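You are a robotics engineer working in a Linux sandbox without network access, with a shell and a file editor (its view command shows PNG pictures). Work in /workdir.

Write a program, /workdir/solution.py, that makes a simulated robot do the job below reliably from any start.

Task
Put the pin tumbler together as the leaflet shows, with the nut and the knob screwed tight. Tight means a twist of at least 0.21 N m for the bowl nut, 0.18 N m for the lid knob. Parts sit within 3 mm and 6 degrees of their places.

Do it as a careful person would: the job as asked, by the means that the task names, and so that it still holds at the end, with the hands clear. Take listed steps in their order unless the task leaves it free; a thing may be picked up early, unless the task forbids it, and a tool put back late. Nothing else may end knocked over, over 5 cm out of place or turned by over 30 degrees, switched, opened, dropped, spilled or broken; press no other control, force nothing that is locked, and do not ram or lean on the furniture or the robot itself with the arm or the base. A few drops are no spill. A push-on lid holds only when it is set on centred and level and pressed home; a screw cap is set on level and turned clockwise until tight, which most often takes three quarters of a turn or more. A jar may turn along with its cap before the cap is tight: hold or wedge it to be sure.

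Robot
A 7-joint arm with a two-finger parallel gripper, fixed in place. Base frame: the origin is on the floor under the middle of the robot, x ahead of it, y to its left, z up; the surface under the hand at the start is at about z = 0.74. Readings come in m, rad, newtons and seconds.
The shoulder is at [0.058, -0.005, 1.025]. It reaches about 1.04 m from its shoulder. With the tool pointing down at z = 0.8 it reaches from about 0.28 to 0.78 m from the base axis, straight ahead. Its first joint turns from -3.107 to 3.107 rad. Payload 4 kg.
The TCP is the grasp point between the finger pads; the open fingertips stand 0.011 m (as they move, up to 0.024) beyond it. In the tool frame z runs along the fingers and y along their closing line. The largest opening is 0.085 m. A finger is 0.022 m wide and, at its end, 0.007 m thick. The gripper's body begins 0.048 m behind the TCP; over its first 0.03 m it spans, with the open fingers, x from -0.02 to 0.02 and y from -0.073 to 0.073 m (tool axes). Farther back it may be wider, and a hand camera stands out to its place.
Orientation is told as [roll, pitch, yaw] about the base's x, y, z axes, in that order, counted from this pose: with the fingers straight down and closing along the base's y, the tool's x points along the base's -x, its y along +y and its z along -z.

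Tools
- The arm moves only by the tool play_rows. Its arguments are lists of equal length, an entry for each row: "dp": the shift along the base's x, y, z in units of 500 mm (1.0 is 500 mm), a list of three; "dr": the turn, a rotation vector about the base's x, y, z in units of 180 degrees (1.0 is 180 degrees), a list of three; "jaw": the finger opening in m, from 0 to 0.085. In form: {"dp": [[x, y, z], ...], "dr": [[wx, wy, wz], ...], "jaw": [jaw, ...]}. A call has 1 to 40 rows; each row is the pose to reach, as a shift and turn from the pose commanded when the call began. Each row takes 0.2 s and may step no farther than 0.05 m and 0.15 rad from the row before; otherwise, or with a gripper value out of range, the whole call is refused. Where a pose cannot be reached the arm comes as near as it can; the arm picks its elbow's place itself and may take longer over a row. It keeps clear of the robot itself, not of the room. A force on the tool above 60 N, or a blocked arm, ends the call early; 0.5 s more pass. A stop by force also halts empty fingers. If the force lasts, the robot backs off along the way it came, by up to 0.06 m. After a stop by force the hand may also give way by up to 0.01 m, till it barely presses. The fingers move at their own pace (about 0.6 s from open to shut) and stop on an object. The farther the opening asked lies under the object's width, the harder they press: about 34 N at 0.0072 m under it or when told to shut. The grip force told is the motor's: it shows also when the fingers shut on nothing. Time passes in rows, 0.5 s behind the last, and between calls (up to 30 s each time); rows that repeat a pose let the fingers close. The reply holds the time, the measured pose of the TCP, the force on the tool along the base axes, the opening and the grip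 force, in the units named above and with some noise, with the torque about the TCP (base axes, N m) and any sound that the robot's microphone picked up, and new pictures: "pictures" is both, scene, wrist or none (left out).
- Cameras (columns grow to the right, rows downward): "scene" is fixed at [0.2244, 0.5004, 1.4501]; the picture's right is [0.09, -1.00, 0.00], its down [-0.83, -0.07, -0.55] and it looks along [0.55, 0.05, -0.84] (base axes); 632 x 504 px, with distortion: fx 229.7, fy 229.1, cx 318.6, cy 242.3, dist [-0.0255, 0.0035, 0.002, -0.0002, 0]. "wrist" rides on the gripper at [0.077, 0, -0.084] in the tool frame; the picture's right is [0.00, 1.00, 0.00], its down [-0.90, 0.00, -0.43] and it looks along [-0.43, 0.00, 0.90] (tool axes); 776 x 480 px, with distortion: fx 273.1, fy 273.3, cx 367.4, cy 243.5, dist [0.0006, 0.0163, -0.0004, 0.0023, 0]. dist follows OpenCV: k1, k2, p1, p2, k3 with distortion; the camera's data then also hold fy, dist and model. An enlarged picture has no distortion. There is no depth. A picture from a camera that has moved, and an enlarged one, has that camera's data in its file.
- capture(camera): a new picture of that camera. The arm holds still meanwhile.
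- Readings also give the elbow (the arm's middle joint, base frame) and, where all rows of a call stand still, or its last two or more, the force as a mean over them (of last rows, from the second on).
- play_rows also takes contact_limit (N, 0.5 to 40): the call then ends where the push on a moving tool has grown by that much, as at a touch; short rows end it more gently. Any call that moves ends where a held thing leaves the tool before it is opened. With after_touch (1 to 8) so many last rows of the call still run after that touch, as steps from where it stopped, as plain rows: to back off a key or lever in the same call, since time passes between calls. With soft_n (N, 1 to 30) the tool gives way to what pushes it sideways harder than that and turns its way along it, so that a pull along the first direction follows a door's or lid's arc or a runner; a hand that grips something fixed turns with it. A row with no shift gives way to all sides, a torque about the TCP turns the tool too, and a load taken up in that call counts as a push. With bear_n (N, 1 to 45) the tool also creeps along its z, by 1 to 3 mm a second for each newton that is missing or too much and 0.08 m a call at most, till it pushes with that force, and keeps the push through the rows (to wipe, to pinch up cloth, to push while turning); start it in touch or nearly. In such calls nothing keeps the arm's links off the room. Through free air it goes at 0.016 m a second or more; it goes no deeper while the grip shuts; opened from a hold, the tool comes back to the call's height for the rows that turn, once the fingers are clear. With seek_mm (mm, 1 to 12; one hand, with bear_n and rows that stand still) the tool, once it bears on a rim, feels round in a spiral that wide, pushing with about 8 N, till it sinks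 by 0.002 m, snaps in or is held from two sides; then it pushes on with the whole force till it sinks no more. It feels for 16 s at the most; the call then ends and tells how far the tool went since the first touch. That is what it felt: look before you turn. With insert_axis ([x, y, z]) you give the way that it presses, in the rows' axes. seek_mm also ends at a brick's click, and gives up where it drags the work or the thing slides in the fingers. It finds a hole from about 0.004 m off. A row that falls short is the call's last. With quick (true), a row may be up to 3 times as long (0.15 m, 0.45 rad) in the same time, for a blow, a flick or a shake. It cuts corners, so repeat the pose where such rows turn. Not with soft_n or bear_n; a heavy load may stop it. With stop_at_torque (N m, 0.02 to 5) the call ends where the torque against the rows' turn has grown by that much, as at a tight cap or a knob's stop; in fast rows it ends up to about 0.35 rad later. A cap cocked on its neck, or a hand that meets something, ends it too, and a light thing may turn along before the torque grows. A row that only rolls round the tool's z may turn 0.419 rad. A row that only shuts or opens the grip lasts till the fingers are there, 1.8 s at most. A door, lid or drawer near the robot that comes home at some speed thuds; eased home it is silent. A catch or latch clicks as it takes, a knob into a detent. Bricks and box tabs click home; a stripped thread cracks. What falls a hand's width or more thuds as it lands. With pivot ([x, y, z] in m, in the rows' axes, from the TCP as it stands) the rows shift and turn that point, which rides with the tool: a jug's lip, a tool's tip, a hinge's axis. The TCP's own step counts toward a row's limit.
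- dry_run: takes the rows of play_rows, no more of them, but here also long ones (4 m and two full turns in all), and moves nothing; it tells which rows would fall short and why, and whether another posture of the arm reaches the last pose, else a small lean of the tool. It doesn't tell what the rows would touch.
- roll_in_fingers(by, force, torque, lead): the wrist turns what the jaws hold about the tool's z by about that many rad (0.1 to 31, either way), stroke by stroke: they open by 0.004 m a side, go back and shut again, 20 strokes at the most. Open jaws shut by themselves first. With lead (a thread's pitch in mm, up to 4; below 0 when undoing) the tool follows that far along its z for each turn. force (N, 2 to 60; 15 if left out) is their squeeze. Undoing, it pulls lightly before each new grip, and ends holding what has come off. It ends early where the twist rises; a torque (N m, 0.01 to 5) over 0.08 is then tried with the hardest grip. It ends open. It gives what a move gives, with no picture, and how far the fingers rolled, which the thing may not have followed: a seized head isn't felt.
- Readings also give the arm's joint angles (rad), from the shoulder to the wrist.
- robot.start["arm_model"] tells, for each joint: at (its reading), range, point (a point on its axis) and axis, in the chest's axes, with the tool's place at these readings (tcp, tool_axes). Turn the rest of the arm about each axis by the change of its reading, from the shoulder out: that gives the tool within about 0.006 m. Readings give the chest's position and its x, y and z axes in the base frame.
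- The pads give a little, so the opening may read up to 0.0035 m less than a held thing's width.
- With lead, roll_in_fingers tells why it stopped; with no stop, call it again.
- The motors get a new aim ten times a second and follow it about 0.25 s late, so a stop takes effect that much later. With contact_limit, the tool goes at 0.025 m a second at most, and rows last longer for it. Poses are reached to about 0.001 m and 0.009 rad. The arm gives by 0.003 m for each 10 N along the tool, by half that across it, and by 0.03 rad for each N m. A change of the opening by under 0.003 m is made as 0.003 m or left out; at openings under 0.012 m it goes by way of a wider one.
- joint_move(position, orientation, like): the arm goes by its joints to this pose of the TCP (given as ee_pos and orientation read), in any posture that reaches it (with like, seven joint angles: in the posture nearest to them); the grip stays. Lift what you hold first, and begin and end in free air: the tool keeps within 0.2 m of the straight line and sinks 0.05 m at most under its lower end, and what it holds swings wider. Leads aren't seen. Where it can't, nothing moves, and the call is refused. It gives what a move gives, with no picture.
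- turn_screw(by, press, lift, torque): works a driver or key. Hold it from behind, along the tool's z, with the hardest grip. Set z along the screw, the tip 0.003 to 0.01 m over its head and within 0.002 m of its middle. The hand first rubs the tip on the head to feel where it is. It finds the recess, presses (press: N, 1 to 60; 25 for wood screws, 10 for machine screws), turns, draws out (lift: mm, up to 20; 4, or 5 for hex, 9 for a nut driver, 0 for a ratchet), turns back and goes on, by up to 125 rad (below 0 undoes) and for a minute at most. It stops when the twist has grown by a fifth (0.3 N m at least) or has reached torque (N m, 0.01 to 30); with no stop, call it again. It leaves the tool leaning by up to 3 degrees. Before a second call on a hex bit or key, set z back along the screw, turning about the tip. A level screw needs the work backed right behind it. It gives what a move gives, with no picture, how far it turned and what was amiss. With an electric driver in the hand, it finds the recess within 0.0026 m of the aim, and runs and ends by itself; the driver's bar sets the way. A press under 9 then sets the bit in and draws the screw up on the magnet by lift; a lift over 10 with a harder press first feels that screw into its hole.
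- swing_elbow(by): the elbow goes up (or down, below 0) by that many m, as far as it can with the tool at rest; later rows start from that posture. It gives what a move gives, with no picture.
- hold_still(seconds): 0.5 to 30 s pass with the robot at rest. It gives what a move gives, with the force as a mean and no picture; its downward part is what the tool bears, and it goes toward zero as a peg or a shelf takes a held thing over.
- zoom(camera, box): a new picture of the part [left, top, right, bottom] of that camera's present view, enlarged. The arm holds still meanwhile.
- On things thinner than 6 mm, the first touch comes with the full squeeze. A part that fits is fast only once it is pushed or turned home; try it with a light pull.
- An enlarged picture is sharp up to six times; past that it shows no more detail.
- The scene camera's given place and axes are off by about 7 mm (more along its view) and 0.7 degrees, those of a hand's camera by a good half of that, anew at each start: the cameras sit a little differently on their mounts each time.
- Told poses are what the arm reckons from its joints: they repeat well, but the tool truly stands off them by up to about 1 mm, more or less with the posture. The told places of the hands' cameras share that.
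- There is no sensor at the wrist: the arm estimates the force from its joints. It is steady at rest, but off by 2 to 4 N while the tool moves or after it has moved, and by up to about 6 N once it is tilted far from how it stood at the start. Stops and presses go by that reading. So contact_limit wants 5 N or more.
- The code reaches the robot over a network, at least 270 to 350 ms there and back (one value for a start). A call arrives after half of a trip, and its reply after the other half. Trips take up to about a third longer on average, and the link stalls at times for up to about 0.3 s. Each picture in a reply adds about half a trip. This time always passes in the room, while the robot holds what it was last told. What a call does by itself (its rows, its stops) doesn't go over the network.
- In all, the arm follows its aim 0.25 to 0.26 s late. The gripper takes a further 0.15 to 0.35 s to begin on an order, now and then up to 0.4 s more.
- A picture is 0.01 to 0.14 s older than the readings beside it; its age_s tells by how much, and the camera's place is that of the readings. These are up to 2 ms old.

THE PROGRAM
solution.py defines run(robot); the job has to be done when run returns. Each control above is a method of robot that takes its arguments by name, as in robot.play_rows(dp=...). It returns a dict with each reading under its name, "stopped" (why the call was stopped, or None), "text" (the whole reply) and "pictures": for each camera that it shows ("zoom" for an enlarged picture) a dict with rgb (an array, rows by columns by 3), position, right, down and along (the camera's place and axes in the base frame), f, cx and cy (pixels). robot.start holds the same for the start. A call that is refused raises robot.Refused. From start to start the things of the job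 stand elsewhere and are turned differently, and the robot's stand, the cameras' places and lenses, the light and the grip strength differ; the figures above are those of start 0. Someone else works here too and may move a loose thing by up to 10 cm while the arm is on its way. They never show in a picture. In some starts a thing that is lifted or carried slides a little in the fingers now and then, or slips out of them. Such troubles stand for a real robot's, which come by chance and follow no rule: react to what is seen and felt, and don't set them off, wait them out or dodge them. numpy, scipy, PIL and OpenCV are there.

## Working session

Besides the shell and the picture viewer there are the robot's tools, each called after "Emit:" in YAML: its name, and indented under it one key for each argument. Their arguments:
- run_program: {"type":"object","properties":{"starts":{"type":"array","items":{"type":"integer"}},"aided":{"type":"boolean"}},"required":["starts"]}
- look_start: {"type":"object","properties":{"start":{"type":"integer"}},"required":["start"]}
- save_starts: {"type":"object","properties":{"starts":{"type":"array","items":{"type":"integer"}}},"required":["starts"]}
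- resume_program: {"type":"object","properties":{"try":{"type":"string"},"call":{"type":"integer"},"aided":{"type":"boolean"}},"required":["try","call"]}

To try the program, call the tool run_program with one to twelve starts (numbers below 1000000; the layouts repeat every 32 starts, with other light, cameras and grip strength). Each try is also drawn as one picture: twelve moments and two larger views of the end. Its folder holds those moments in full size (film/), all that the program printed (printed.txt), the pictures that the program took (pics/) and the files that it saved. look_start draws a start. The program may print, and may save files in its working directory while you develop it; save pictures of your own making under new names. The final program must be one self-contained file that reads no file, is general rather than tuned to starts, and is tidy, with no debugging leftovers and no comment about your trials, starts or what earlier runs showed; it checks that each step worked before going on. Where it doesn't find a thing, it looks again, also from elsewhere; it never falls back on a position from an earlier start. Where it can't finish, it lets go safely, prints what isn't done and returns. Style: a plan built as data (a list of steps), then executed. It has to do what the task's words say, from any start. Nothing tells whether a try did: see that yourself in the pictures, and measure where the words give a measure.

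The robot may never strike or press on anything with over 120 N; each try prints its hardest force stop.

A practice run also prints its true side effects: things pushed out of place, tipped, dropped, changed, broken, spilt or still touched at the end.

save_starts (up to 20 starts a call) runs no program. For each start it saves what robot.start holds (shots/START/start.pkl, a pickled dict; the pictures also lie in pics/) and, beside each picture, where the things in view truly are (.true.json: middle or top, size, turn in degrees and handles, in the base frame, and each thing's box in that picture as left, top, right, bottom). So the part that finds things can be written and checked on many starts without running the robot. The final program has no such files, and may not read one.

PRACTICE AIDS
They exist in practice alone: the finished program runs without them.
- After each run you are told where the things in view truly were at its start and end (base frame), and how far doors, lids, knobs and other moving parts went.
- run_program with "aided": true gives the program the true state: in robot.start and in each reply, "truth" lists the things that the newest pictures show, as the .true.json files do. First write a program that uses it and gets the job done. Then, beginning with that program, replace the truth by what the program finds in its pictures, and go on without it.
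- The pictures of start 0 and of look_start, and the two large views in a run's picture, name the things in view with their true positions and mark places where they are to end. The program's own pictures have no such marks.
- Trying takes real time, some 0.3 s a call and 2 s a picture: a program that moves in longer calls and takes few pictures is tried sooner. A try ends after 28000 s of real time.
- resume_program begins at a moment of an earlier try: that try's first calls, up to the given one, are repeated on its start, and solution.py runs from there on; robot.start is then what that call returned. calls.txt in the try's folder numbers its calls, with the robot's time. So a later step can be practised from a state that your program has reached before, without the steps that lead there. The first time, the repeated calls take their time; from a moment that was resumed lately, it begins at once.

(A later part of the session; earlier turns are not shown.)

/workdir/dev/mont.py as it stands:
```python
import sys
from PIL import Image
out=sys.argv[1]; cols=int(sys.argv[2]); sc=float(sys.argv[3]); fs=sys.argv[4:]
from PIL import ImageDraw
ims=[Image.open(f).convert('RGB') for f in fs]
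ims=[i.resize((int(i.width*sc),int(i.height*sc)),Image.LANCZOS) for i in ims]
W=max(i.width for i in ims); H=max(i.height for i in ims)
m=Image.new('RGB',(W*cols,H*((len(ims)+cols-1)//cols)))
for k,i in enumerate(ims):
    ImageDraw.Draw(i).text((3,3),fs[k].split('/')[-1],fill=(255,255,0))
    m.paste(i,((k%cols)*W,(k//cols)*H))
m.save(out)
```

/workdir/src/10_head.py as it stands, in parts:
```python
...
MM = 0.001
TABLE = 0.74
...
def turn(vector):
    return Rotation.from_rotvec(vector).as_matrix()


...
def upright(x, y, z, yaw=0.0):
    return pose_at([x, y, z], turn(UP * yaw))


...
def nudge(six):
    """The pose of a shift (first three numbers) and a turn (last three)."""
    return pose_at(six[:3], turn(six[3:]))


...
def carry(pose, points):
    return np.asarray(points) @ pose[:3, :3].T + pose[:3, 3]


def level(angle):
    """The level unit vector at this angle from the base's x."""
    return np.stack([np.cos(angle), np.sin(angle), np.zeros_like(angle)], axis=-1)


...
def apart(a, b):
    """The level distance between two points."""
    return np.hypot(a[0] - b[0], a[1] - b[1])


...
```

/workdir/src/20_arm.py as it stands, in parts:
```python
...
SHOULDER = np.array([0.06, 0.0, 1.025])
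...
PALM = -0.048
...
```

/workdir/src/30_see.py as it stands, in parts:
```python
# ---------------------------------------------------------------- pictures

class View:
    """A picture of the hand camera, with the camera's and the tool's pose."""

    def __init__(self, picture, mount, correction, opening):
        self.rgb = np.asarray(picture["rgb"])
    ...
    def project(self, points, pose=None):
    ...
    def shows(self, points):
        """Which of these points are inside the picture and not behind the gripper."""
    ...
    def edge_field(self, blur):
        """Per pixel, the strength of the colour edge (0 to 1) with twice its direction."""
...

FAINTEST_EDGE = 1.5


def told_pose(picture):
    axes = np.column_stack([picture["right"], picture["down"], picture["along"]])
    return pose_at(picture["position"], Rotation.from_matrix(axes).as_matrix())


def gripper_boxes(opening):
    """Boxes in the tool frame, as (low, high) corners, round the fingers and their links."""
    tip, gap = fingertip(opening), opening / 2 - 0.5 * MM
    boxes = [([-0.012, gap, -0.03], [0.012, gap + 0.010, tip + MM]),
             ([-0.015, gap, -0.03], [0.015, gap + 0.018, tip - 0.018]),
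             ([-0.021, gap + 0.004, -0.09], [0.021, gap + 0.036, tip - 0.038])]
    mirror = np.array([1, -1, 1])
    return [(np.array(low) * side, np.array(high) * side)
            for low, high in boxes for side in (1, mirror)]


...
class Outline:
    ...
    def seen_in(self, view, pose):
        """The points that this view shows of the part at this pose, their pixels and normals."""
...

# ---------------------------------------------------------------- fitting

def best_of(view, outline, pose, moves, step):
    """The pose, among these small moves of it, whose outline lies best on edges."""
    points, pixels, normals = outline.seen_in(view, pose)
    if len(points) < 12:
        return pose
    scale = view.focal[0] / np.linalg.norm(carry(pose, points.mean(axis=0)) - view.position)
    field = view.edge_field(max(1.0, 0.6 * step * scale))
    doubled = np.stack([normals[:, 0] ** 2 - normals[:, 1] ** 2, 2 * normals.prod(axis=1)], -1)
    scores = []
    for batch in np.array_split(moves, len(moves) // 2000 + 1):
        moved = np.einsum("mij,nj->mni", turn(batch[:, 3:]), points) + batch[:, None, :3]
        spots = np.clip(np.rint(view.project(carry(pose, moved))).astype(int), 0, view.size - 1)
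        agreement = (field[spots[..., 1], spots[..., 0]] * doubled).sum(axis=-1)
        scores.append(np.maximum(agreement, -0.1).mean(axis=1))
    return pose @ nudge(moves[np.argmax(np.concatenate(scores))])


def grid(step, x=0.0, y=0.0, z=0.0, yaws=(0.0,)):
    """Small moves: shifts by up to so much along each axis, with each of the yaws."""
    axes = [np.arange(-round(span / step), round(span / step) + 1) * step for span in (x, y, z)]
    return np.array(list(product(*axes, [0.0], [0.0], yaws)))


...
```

View /workdir/pics/a.png

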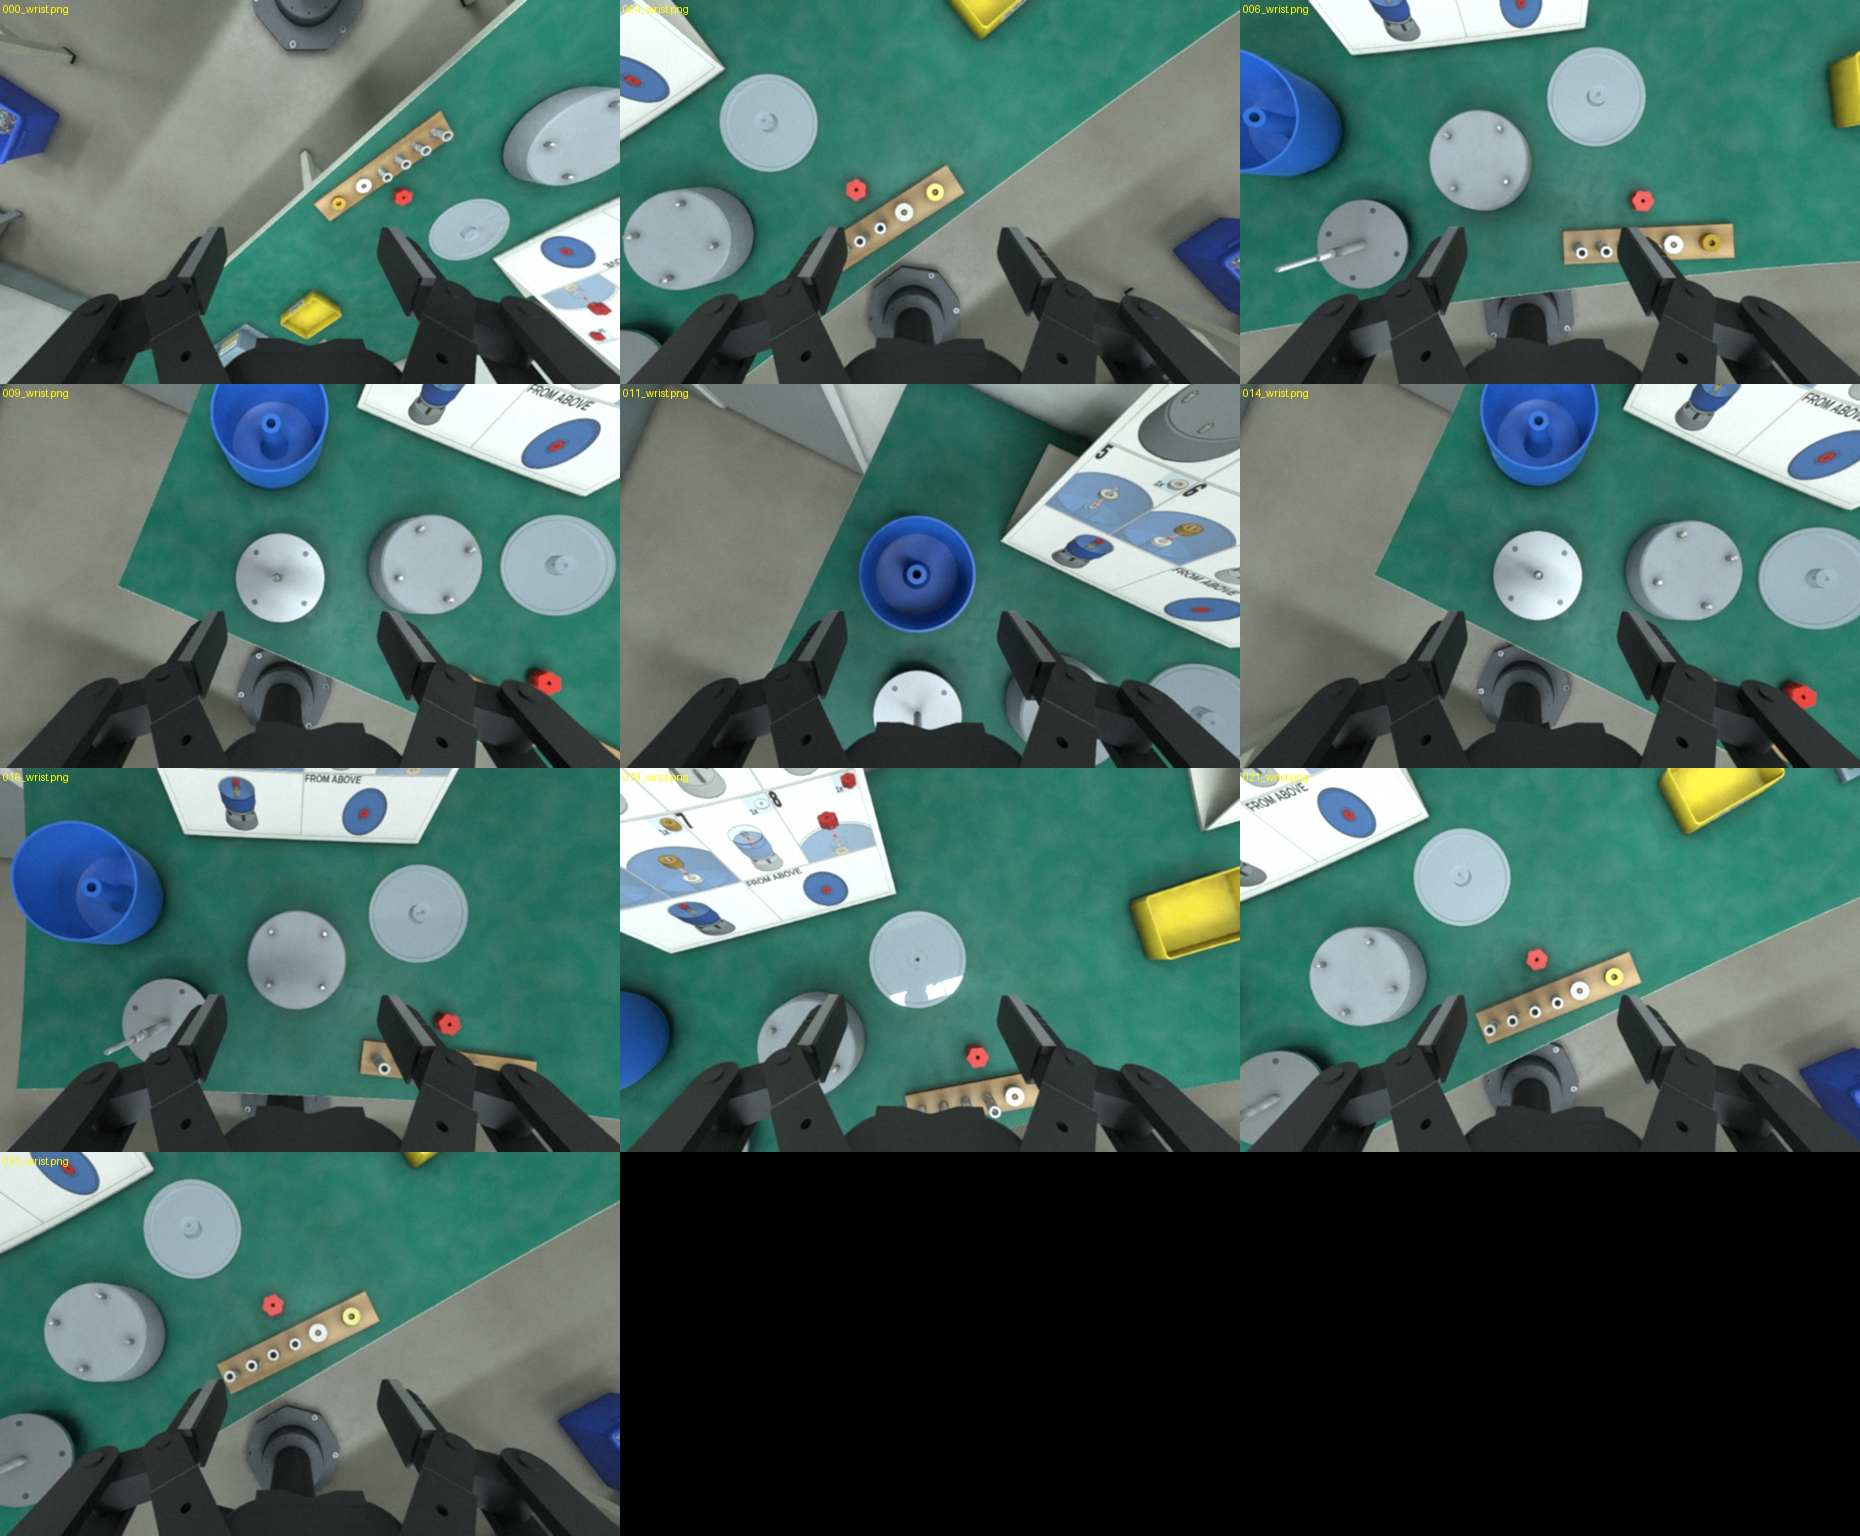

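```bash
cd /workdir; python dev/mont.py pics/a.png 4 0.6 $(for d in runs/010_* runs/011_*; do ls $d/pics/*wrist.png | sed -n 3p; done)
```

```text
(no output)
```

View /workdir/pics/a.png

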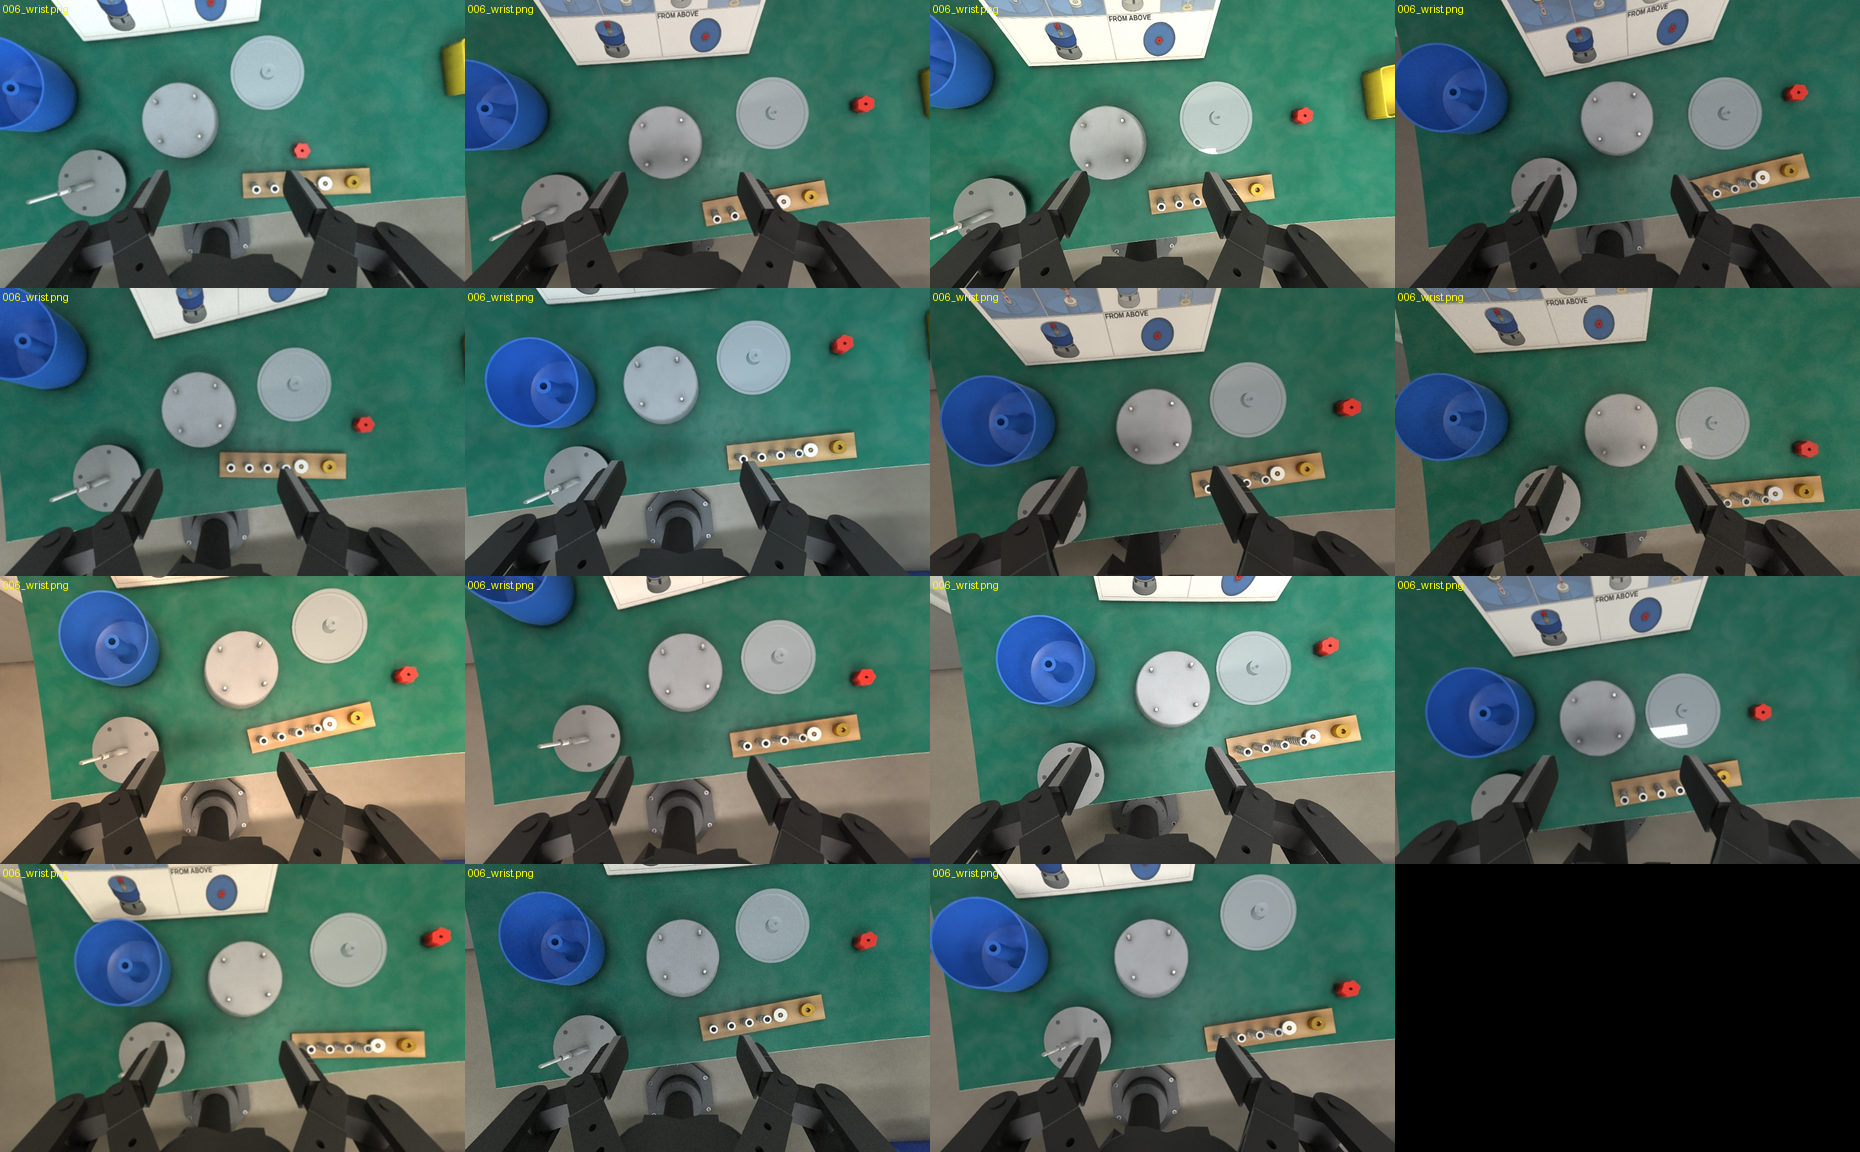

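```bash
cd /workdir; ls runs/005_start0/pics/*.png | tr '\n' ' '; python dev/mont.py pics/a.png 3 0.8 $(ls runs/005_start0/pics/*zoom.png | sed -n '5,10p;14,19p')
```

```text
runs/005_start0/pics/000_scene.png runs/005_start0/pics/000_wrist.png runs/005_start0/pics/004_zoom.png runs/005_start0/pics/007_zoom.png runs/005_start0/pics/009_zoom.png runs/005_start0/pics/012_zoom.png runs/005_start0/pics/016_zoom.png runs/005_start0/pics/025_zoom.png runs/005_start0/pics/027_zoom.png runs/005_start0/pics/037_zoom.png runs/005_start0/pics/046_zoom.png runs/005_start0/pics/048_zoom.png runs/005_start0/pics/058_zoom.png runs/005_start0/pics/067_zoom.png runs/005_start0/pics/069_zoom.png runs/005_start0/pics/079_zoom.png runs/005_start0/pics/087_zoom.png runs/005_start0/pics/090_zoom.png runs/005_start0/pics/098_wrist.png runs/005_start0/pics/101_zoom.png runs/005_start0/pics/109_zoom.png runs/005_start0/pics/110_wrist.png runs/005_start0/pics/112_zoom.png runs/005_start0/pics/117_zoom.png runs/005_start0/pics/122_zoom.png 
```

View /workdir/pics/a.png

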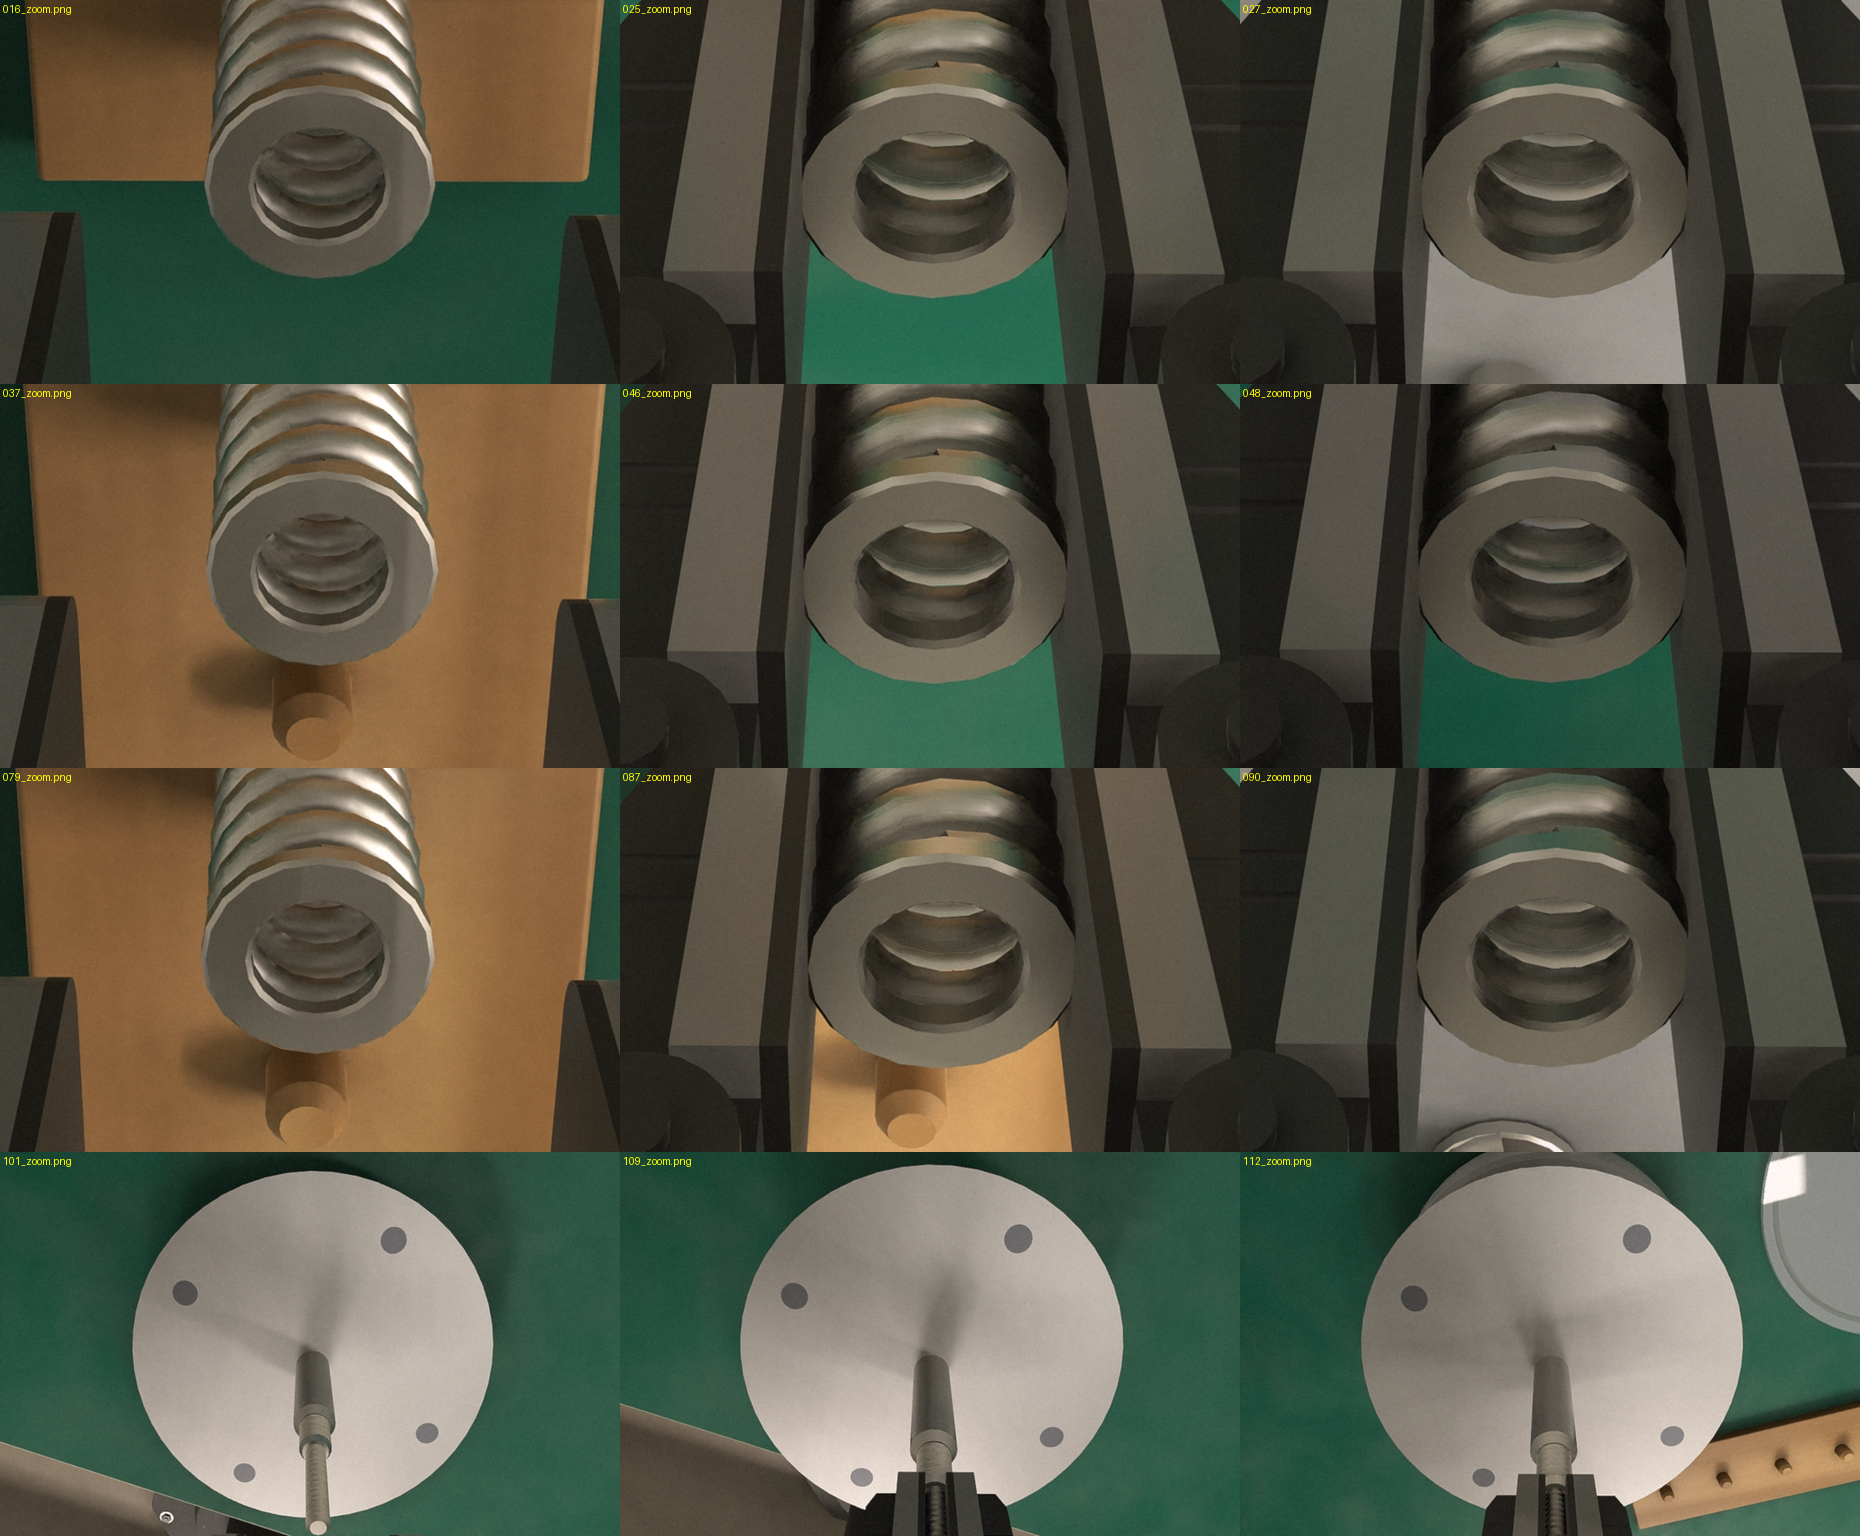

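```bash
cd /workdir; python - <<'EOF'
import re
s=open('src/30_see.py').read()
head=s[:s.index('# ---------------------------------------------------------------- fitting')]
head=head.replace('''FAINTEST_EDGE = 1.5


''','').replace('''pictures

class View:''','''pictures

FAINTEST_EDGE = 1.5


class View:''')
head=head.replace('''             ([-0.021, gap + 0.004, -0.09], [0.021, gap + 0.036, tip - 0.038])]''','''             ([-0.021, gap + 0.004, -0.09], [0.021, gap + 0.036, tip - 0.038]),
             ([-0.021, 0.0, -0.09], [0.021, 0.045, PALM])]''')
head=head.replace('round the fingers and their links','round the fingers, links and palm')
tail=s[s.index('def grid('):]
new='''# ---------------------------------------------------------------- fitting

def best_of(views, outline, pose, moves, step):
    """The pose, among these small moves of it, whose outline lies best on edges, and its score."""
    scores, count = np.zeros(len(moves)), 0
    for view in views:
        points, _, normals = outline.seen_in(view, pose)
        if len(points) < 12:
            continue
        count += len(points)
        scale = view.focal[0] / np.linalg.norm(carry(pose, points.mean(axis=0)) - view.position)
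        edges = view.edge_field(max(1.0, 0.6 * step * scale))
        doubled = np.stack([normals[:, 0] ** 2 - normals[:, 1] ** 2, 2 * normals.prod(axis=1)], -1)
        for batch in np.array_split(np.arange(len(moves)), len(moves) // 2000 + 1):
            moved = points @ turn(moves[batch, 3:]).transpose(0, 2, 1) + moves[batch, None, :3]
            pixels = np.clip(np.rint(view.project(carry(pose, moved))), 0, view.size - 1).astype(int)
            agreement = (edges[pixels[..., 1], pixels[..., 0]] * doubled).sum(axis=-1)
            scores[batch] += np.maximum(agreement, -0.1).sum(axis=1)
    if not count:
        return pose, 0.0
    return pose @ nudge(moves[np.argmax(scores)]), scores.max() / count


'''
open('src/30_see.py','w').write(head+new+tail)
EOF
cat > src/35_spot.py <<'EOF'
# ---------------------------------------------------------------- spotting things on the mat

CELL = 0.003


def ramp(value, low, high):
    return np.clip((value - low) / (high - low), 0, 1)


def colour_shares(rgb):
    """For each colour's name, how much (0 to 1) each pixel has that colour."""
    r, g, b = np.moveaxis(rgb + 4.0, -1, 0)
    blue = ramp(b / g, 1.25, 1.5)
    green = ramp(g / r, 1.3, 1.6) * (1 - blue)
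    red = ramp(r / g, 1.6, 2.0)
    tan = ramp(r / b, 1.3, 1.6) * (1 - red)
    grey = np.clip(1 - blue - green - red - tan, 0, 1) * ramp(g, 45, 70)
    return dict(blue=blue, green=green, red=red, tan=tan, grey=grey, metal=np.maximum(grey, tan))


@dataclass
class Patch:
    """How a thing looks from above: a disc, or with a `length` a bar, at some height."""
    colour: str
    width: float
    height: float
    length: float = 0.0

    def stencils(self, yaw):
        """Weights for the cells inside the patch and for those just round it."""
        cells = int(max(self.length, self.width) / CELL * 0.6) + 6
        x, y = np.meshgrid(*[np.arange(-cells, cells + 1) * CELL] * 2)
        along, across = x * np.cos(yaw) + y * np.sin(yaw), y * np.cos(yaw) - x * np.sin(yaw)
        beyond = np.hypot(x, y) - self.width / 2
        if self.length:
            beyond = np.maximum(abs(along) - self.length / 2, abs(across) - self.width / 2)
        inside, border = (beyond < -MM) & (beyond > -0.02), (beyond > 3 * MM) & (beyond < 0.012)
        return [(mask / mask.sum()).astype(np.float32) for mask in (inside, border)]


def spots(views, patch, count=4):
    """Level poses on the table where the views show this patch with the mat round it."""
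    corner = np.mean([view.position for view in views], axis=0) - [0.6, 0.6, 0]
    x, y = np.meshgrid(*[corner[axis] + np.arange(400) * CELL for axis in (0, 1)])
    points = np.stack([x, y, np.full_like(x, TABLE + patch.height)], axis=-1)
    seen, coloured, mat = np.zeros((3, *x.shape), np.float32)
    for view in views:
        shown = view.shows(points)
        pixels = view.project(points).astype(np.float32)
        shares = colour_shares(cv2.remap(view.smooth, pixels, None, cv2.INTER_LINEAR))
        seen += shown
        coloured += shown * shares[patch.colour]
        mat = np.maximum(mat, shown * shares["green"])
    coloured *= (1 - mat) / np.maximum(seen, 1)
    seen = np.minimum(seen, 1)

    def share(layer, stencil):
        return cv2.filter2D(layer, -1, stencil) / np.maximum(cv2.filter2D(seen, -1, stencil), 0.7)

    yaws = np.arange(0, np.pi, 0.06) if patch.length else [0.0]
    scores = np.array([share(coloured, inside) * share(mat, border)
                       for inside, border in map(patch.stencils, yaws)])
    score = scores.max(axis=0) * (np.hypot(x - SHOULDER[0], y - SHOULDER[1]) < 1.0)
    found = []
    while len(found) < count and score.max() > 0.3:
        cell = np.unravel_index(score.argmax(), score.shape)
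        yaw = yaws[scores[:, cell[0], cell[1]].argmax()]
        found.append((upright(x[cell], y[cell], TABLE, yaw), score[cell]))
        score[np.hypot(x - x[cell], y - y[cell]) < 0.8 * max(patch.width, patch.length)] = 0
    return found


EOF
cat > dev/h1.py <<'EOF'
import glob,pickle,time,sys
exec(''.join(open(f).read() for f in sorted(glob.glob('src/[1-3]*.py'))))
np.set_printoptions(precision=3,suppress=True,linewidth=200)
def load(d):
    log=pickle.load(open(d+'/survey.pkl','rb')); T={}
    for l in log:
        l['view']=View(l['pic'],np.linalg.inv(l['pose'])@told_pose(l['pic']),np.eye(4),.085)
        for t in l['truth']: T[t['name']]=t
    return log,T
DIRS=sorted(glob.glob('runs/010_*')+glob.glob('runs/011_*'))
if __name__=='__main__':
  P={'tumbler base':Patch('grey',.16,.048),'motor deck':Patch('grey',.15,.032),'tumbler lid':Patch('grey',.174,.009),'tumbler bowl':Patch('blue',.17,.084),'lid knob':Patch('red',.035,.018),'spring board':Patch('metal',.06,.008,.3)}
  for d in DIRS:
    log,T=load(d); vs=[l['view'] for l in log[:3]]; print(d)
    for n,p in P.items():
        t=time.time(); f=spots(vs,p); t=time.time()-t
        own=spots([l['view'] for l in log if l['tag']==n],p)
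        fmt=lambda f:' '.join('%.2f(%d)'%(s,1000*apart(q[:3,3],T[n]['centre'])) for q,s in f)
        print('  %-13s %.1fs'%(n,t),fmt(f),' | ',fmt(own))
EOF
python dev/h1.py
```

```text
runs/010_start1
  tumbler base  0.5s 0.86(5) 0.53(244) 0.47(246) 0.38(302)  |  1.00(5) 0.96(212) 0.45(217) 0.44(290)
  motor deck    0.5s 0.98(7) 0.69(480) 0.51(245) 0.41(537)  |  0.97(6) 0.65(445) 0.50(227) 0.33(319)
  tumbler lid   0.5s 0.94(227) 0.86(6) 0.56(466) 0.43(215)  |  0.99(6) 0.62(223) 0.33(191) 0.30(434)
  tumbler bowl  0.5s 0.81(12)  |  0.98(7)
  lid knob      0.5s 0.88(7)  |  0.81(6)
  spring board  1.7s 0.70(5) 0.52(385) 0.47(242) 0.47(806)  |  0.66(8) 0.58(469) 0.48(432) 0.39(394)
runs/010_start2
  tumbler base  0.5s 0.84(4) 0.57(292) 0.47(265) 0.46(282)  |  0.96(3) 0.93(230) 0.46(285) 0.43(281)
  motor deck    0.5s 0.96(1) 0.87(540) 0.49(277) 0.43(400)  |  0.94(2) 0.61(494) 0.49(303) 0.39(375)
  tumbler lid   0.5s 0.95(269) 0.90(6) 0.62(552) 0.39(449)  |  0.92(5) 0.33(463) 0.33(236) 0.32(259)
  tumbler bowl  0.5s 0.75(10)  |  0.89(3)
  lid knob      0.4s 0.91(8)  |  0.75(5)
  spring board  1.6s 0.89(7) 0.55(350) 0.49(487) 0.47(464)  |  0.80(3) 0.49(420) 0.48(452) 0.39(277)
runs/010_start3
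  tumbler base  0.5s 0.85(6) 0.56(309) 0.46(270) 0.43(270)  |  0.99(5) 0.95(227) 0.47(270) 0.42(291)
  motor deck    0.5s 0.99(7) 0.62(553) 0.51(317) 0.42(415)  |  0.98(6) 0.48(319) 0.34(392) 0.31(276)
  tumbler lid   0.5s 0.94(265) 0.80(6) 0.63(576) 0.38(427)  |  0.98(6) 0.34(229) 0.33(452) 0.33(247)
  tumbler bowl  0.5s 0.56(22)  |  0.95(5)
  lid knob      0.5s 0.91(4)  |  0.81(4)
  spring board  1.7s 0.88(10) 0.56(391) 0.50(457) 0.50(460)  |  0.86(6) 0.53(394) 0.48(423) 0.39(267)
runs/010_start4
  tumbler base  0.5s 0.77(5) 0.65(229) 0.49(263) 0.42(262)  |  0.94(3) 0.92(229) 0.38(285) 0.34(206)
  motor deck    0.5s 0.94(1) 0.88(452) 0.48(239) 0.41(499)  |  0.90(3) 0.58(425) 0.48(247) 0.39(485)
  tumbler lid   0.5s 0.95(260) 0.89(4) 0.50(454) 0.40(243)  |  0.96(0) 0.38(443) 0.34(241) 0.34(238)
  tumbler bowl  0.5s 0.88(9)  |  0.89(0)
  lid knob      0.5s 0.90(10)  |  0.78(1)
  spring board  1.6s 0.87(5) 0.52(281) 0.50(600) 0.48(395)  |  0.83(1) 0.49(458) 0.44(455) 0.43(421)
runs/010_start5
  tumbler base  0.5s 1.00(5) 0.60(265) 0.53(235) 0.44(234)  |  1.00(4) 0.98(205) 0.45(241) 0.35(333)
  motor deck    0.5s 0.97(5) 0.88(474) 0.47(254) 0.43(409)  |  0.98(4) 0.65(441) 0.50(231) 0.41(398)
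  tumbler lid   0.5s 0.99(6) 0.93(234) 0.65(479) 0.42(343)  |  1.00(3) 0.67(232) 0.37(266) 0.30(364)
  tumbler bowl  0.5s 0.67(24)  |  0.99(3)
  lid knob      0.5s 0.86(6)  |  0.82(4)
  spring board  1.7s 0.79(5) 0.52(438) 0.51(398) 0.48(707)  |  0.79(3) 0.64(402) 0.48(412) 0.40(244)
runs/010_start6
  tumbler base  0.5s 0.91(2) 0.50(290) 0.50(232) 0.37(796)  |  1.00(3) 0.93(203) 0.44(322) 0.42(265)
  motor deck    0.5s 0.91(486) 0.72(5) 0.50(282) 0.37(955)  |  0.73(5) 0.73(451) 0.53(255) 0.31(326)
  tumbler lid   0.5s 0.95(3) 0.92(228) 0.54(502) 0.37(241)  |  0.99(5) 0.68(230) 0.31(271)
  tumbler bowl  0.5s 0.96(2)  |  0.99(5)
  lid knob      0.5s 0.93(2)  |  0.85(2)
  spring board  1.7s 0.76(7) 0.66(589) 0.52(374) 0.48(813)  |  0.70(3) 0.49(450) 0.43(507) 0.40(355)
runs/011_start10
  tumbler base  0.5s 0.86(1) 0.65(218) 0.58(290) 0.43(313)  |  0.98(209) 0.85(2) 0.40(236) 0.31(314)
  motor deck    0.5s 0.68(512) 0.67(3) 0.46(295) 0.38(507)  |  0.69(2) 0.64(475) 0.43(269) 0.39(487)
  tumbler lid   0.5s 0.98(6) 0.84(229) 0.54(508) 0.36(496)  |  0.85(3) 0.66(230) 0.35(470) 0.33(245)
  tumbler bowl  0.5s 0.98(3)  |  0.95(2)
  lid knob      0.5s 0.76(4)  |  0.71(3)
  spring board  1.7s 0.89(3) 0.56(306) 0.49(805) 0.48(414)  |  0.79(2) 0.57(414) 0.49(448) 0.42(251)
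runs/011_start11
  tumbler base  0.5s 0.90(7) 0.78(225) 0.53(195) 0.44(368)  |  0.91(197) 0.90(6) 0.48(250) 0.41(365)
  motor deck    0.5s 0.92(419) 0.72(5) 0.51(229) 0.40(410)  |  0.74(4) 0.52(410) 0.47(255)
  tumbler lid   0.5s 0.97(7) 0.88(219) 0.53(419) 0.38(809)  |  0.93(6) 0.67(217) 0.34(332) 0.33(460)
  tumbler bowl  0.5s 0.92(9)  |  0.85(6)
  lid knob      0.5s 0.81(5)  |  0.48(4)
  spring board  1.7s 0.87(3) 0.52(239) 0.49(548) 0.47(878)  |  0.78(6) 0.42(281) 0.42(409) 0.34(241)
runs/011_start12
  tumbler base  0.5s 0.95(7) 0.59(312) 0.52(200) 0.33(211)  |  0.93(210) 0.67(4) 0.42(337) 0.41(262)
  motor deck    0.5s 0.92(537) 0.70(4) 0.46(332) 0.33(473)  |  0.59(1) 0.51(504) 0.47(341) 0.33(480)
  tumbler lid   0.5s 0.97(6) 0.91(238) 0.54(557) 0.38(778)  |  0.68(1) 0.34(244) 0.31(222)
  tumbler bowl  0.5s 0.84(9)  |  0.76(3)
  lid knob      0.5s 0.76(9)  |  0.31(2)
  spring board  1.7s 0.87(5) 0.55(484) 0.44(714) 0.39(384)  |  0.64(3) 0.53(426) 0.38(240) 0.38(274)
runs/011_start13
  tumbler base  0.5s 0.97(6) 0.55(201) 0.54(264) 0.41(213)  |  0.97(201) 0.94(5) 0.38(247) 0.36(305)
  motor deck    0.5s 0.90(7) 0.88(473) 0.49(266) 0.42(372)  |  0.87(4) 0.65(443) 0.46(242) 0.38(358)
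  tumbler lid   0.5s 0.99(2) 0.91(222) 0.56(468) 0.40(364)  |  0.94(6) 0.65(223) 0.35(280) 0.33(464)
  tumbler bowl  0.5s   |  0.99(3)
  lid knob      0.5s 0.81(4)  |  0.78(4)
  spring board  1.7s 0.92(2) 0.52(787) 0.51(371) 0.50(458)  |  0.83(3) 0.51(471) 0.49(442) 0.39(311)
runs/011_start14
  tumbler base  0.5s 0.96(4) 0.58(299) 0.53(171) 0.41(280)  |  0.94(1) 0.93(179) 0.47(284) 0.38(295)
  motor deck    0.5s 0.90(482) 0.78(3) 0.46(312) 0.45(471)  |  0.74(5) 0.50(271) 0.50(455) 0.30(314)
  tumbler lid   0.5s 1.00(6) 0.94(203) 0.46(513) 0.41(791)  |  0.94(3) 0.80(204) 0.35(466) 0.33(216)
  tumbler bowl  0.5s 0.97(5)  |  0.96(5)
  lid knob      0.4s 0.83(6)  |  0.77(4)
  spring board  1.6s 0.81(6) 0.56(845) 0.54(399) 0.52(266)  |  0.73(5) 0.51(404) 0.46(466) 0.44(239)
runs/011_start15
  tumbler base  0.5s 0.92(3) 0.56(274) 0.54(206) 0.38(248)  |  0.95(182) 0.89(2) 0.39(290) 0.36(257)
  motor deck    0.5s 0.74(449) 0.62(5) 0.46(294) 0.37(876)  |  0.66(5) 0.46(260) 0.44(435) 0.31(306)
  tumbler lid   0.5s 0.94(3) 0.86(197) 0.58(449) 0.36(528)  |  0.89(4) 0.68(196) 0.34(433) 0.33(462)
  tumbler bowl  0.5s 0.97(2)  |  0.96(4)
  lid knob      0.5s 0.86(2)  |  0.65(2)
  spring board  1.8s 0.87(3) 0.58(397) 0.49(547) 0.48(712)  |  0.73(4) 0.55(388) 0.48(419) 0.41(596)
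runs/011_start7
  tumbler base  0.5s 0.93(7) 0.71(267) 0.53(251) 0.35(205)  |  0.98(231) 0.92(3) 0.36(204)
  motor deck    0.5s 0.89(505) 0.88(3) 0.46(276) 0.37(438)  |  0.77(3) 0.72(478) 0.45(298) 0.40(427)
  tumbler lid   0.5s 0.99(3) 0.91(255) 0.53(518) 0.46(828)  |  0.91(2) 0.36(249) 0.34(291) 0.32(466)
  tumbler bowl  0.5s 0.73(4)  |  0.84(3)
  lid knob      0.5s 0.76(4)  |  0.75(3)
  spring board  1.8s 0.90(2) 0.52(835) 0.51(352) 0.49(265)  |  0.79(3) 0.55(454) 0.41(293) 0.40(287)
runs/011_start8
  tumbler base  0.5s 0.73(10) 0.49(227) 0.44(313) 0.37(752)  |  0.99(5) 0.91(200) 0.48(280) 0.39(298)
  motor deck    0.5s 0.88(506) 0.75(4) 0.50(293) 0.37(945)  |  0.82(469) 0.80(5) 0.53(267) 0.31(310)
  tumbler lid   0.5s 0.93(229) 0.89(4) 0.51(531) 0.35(586)  |  0.98(6) 0.72(229) 0.33(206) 0.31(423)
  tumbler bowl  0.5s 0.87(5)  |  0.94(5)
  lid knob      0.5s 0.93(9)  |  0.85(4)
  spring board  1.7s 0.81(10) 0.53(445) 0.52(444) 0.51(726)  |  0.85(6) 0.61(446) 0.48(419) 0.38(246)
runs/011_start9
  tumbler base  0.5s 0.95(5) 0.55(248) 0.53(247) 0.38(223)  |  0.99(3) 0.96(250) 0.41(240) 0.32(333)
  motor deck    0.5s 0.90(502) 0.84(5) 0.50(255) 0.43(463)  |  0.88(6) 0.72(475) 0.49(228)
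  tumbler lid   0.5s 0.98(4) 0.89(268) 0.46(266) 0.45(525)  |  0.99(6) 0.34(245)
  tumbler bowl  0.5s 0.92(6)  |  0.99(5)
  lid knob      0.4s 0.86(5)  |  0.81(5)
  spring board  1.7s 0.95(3) 0.52(345) 0.50(596) 0.47(786)  |  0.86(6) 0.52(470) 0.47(461) 0.39(303)
```

```bash
cd /workdir; cat > dev/h2.py <<'EOF'
exec(open('dev/h1.py').read().split("if __name__")[0])
from PIL import Image
tiles=[]
for d in DIRS:
    log,T=load(d)
    v=[l['view'] for l in log if l['tag']=='lid knob'][0]; k=np.array(T['lid knob']['centre']); 
    def col(v,P): 
        px=np.rint(v.project(P)).astype(int); return np.median(v.smooth[px[:,1],px[:,0]],0).round()
    c1=col(v,k+level(np.arange(12)*.5)*.04); c0=col(v,k+level(np.arange(12)*.5)*.01)
    v2=[l['view'] for l in log if l['tag']=='tumbler lid'][0]; c2=col(v2,np.array(T['tumbler lid']['centre'])+level(np.arange(12)*.5)*.05)
    v3=[l['view'] for l in log if l['tag']=='tumbler base'][0]; c3=col(v3,np.array(T['tumbler base']['centre'])+level(np.arange(12)*.5)*.03)
    v4=[l['view'] for l in log if l['tag']=='spring board'][0]; y=np.radians(T['spring board']['yaw']); c4=col(v4,np.array(T['spring board']['centre'])+level(y+np.pi/2)*.022+np.outer(np.linspace(-.1,.1,9),level(y)))
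    print(d[-8:],'mat',c1,'knob',c0,'lid',c2,'base',c3,'wood',c4)
    if d[-2:] in('12','11','10'):
      for w in (v,v4):
        s=colour_shares(w.smooth); m=np.stack([s['red']+s['tan']+.6*s['grey'],s['green']*.6+s['tan']*.7+.6*s['grey'],s['blue']+.6*s['grey']],-1)
        px=np.stack(np.meshgrid(np.arange(776),np.arange(480)),-1)
        rays=np.concatenate([(px-w.centre)/w.focal,np.ones((480,776,1))],-1)*.4
        sh=w.shows(carry(w.pose,rays)); im=w.rgb.copy(); im[~sh]=im[~sh]//2+[80,0,80]
        tiles.append(np.hstack([im,(np.clip(m,0,1)*255).astype(np.uint8)]))
Image.fromarray(np.vstack([np.hstack(tiles[i:i+2]) for i in (0,2,4)])).resize((1862,864)).save('pics/a.png')
EOF
python dev/h2.py
```

```text
0_start1 mat [ 59. 119. 104.] knob [223. 100.  96.] lid [165. 189. 198.] base [135. 149. 154.] wood [156. 138. 108.]
0_start2 mat [ 63. 109.  93.] knob [233. 100.  94.] lid [158. 166. 169.] base [144. 144. 145.] wood [181. 147. 115.]
0_start3 mat [ 65. 119.  97.] knob [235. 105.  95.] lid [173. 186. 182.] base [164. 168. 161.] wood [155. 129.  95.]
0_start4 mat [43. 76. 65.] knob [180.  71.  67.] lid [136. 141. 145.] base [135. 135. 136.] wood [136. 107.  80.]
0_start5 mat [ 56. 114.  98.] knob [232.  93.  88.] lid [152. 169. 175.] base [136. 145. 149.] wood [152. 128.  96.]
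0_start6 mat [ 55. 109.  97.] knob [225.  96.  96.] lid [139. 160. 171.] base [139. 153. 161.] wood [144. 127. 101.]
_start10 mat [49. 84. 70.] knob [198.  79.  73.] lid [144. 150. 150.] base [135. 133. 131.] wood [126.  99.  70.]
_start11 mat [ 63. 106.  84.] knob [211. 101.  90.] lid [158. 161. 156.] base [146. 142. 135.] wood [147. 118.  82.]
_start12 mat [ 90. 139. 104.] knob [254. 127. 107.] lid [215. 202. 183.] base [212. 191. 170.] wood [207. 149.  99.]
_start13 mat [56. 98. 81.] knob [229.  84.  77.] lid [171. 173. 173.] base [170. 165. 162.] wood [182. 142. 103.]
_start14 mat [ 61. 105.  90.] knob [220.  95.  90.] lid [185. 197. 199.] base [183. 186. 185.] wood [176. 146. 113.]
_start15 mat [49. 87. 75.] knob [194.  81.  78.] lid [147. 158. 162.] base [129. 132. 133.] wood [163. 134. 104.]
1_start7 mat [57. 99. 76.] knob [221.  86.  72.] lid [170. 174. 163.] base [154. 151. 139.] wood [175. 139.  94.]
1_start8 mat [47. 93. 80.] knob [192.  77.  74.] lid [141. 156. 161.] base [131. 138. 140.] wood [124. 103.  80.]
1_start9 mat [50. 95. 81.] knob [198.  79.  75.] lid [155. 165. 170.] base [138. 141. 142.] wood [145. 116.  87.]
```

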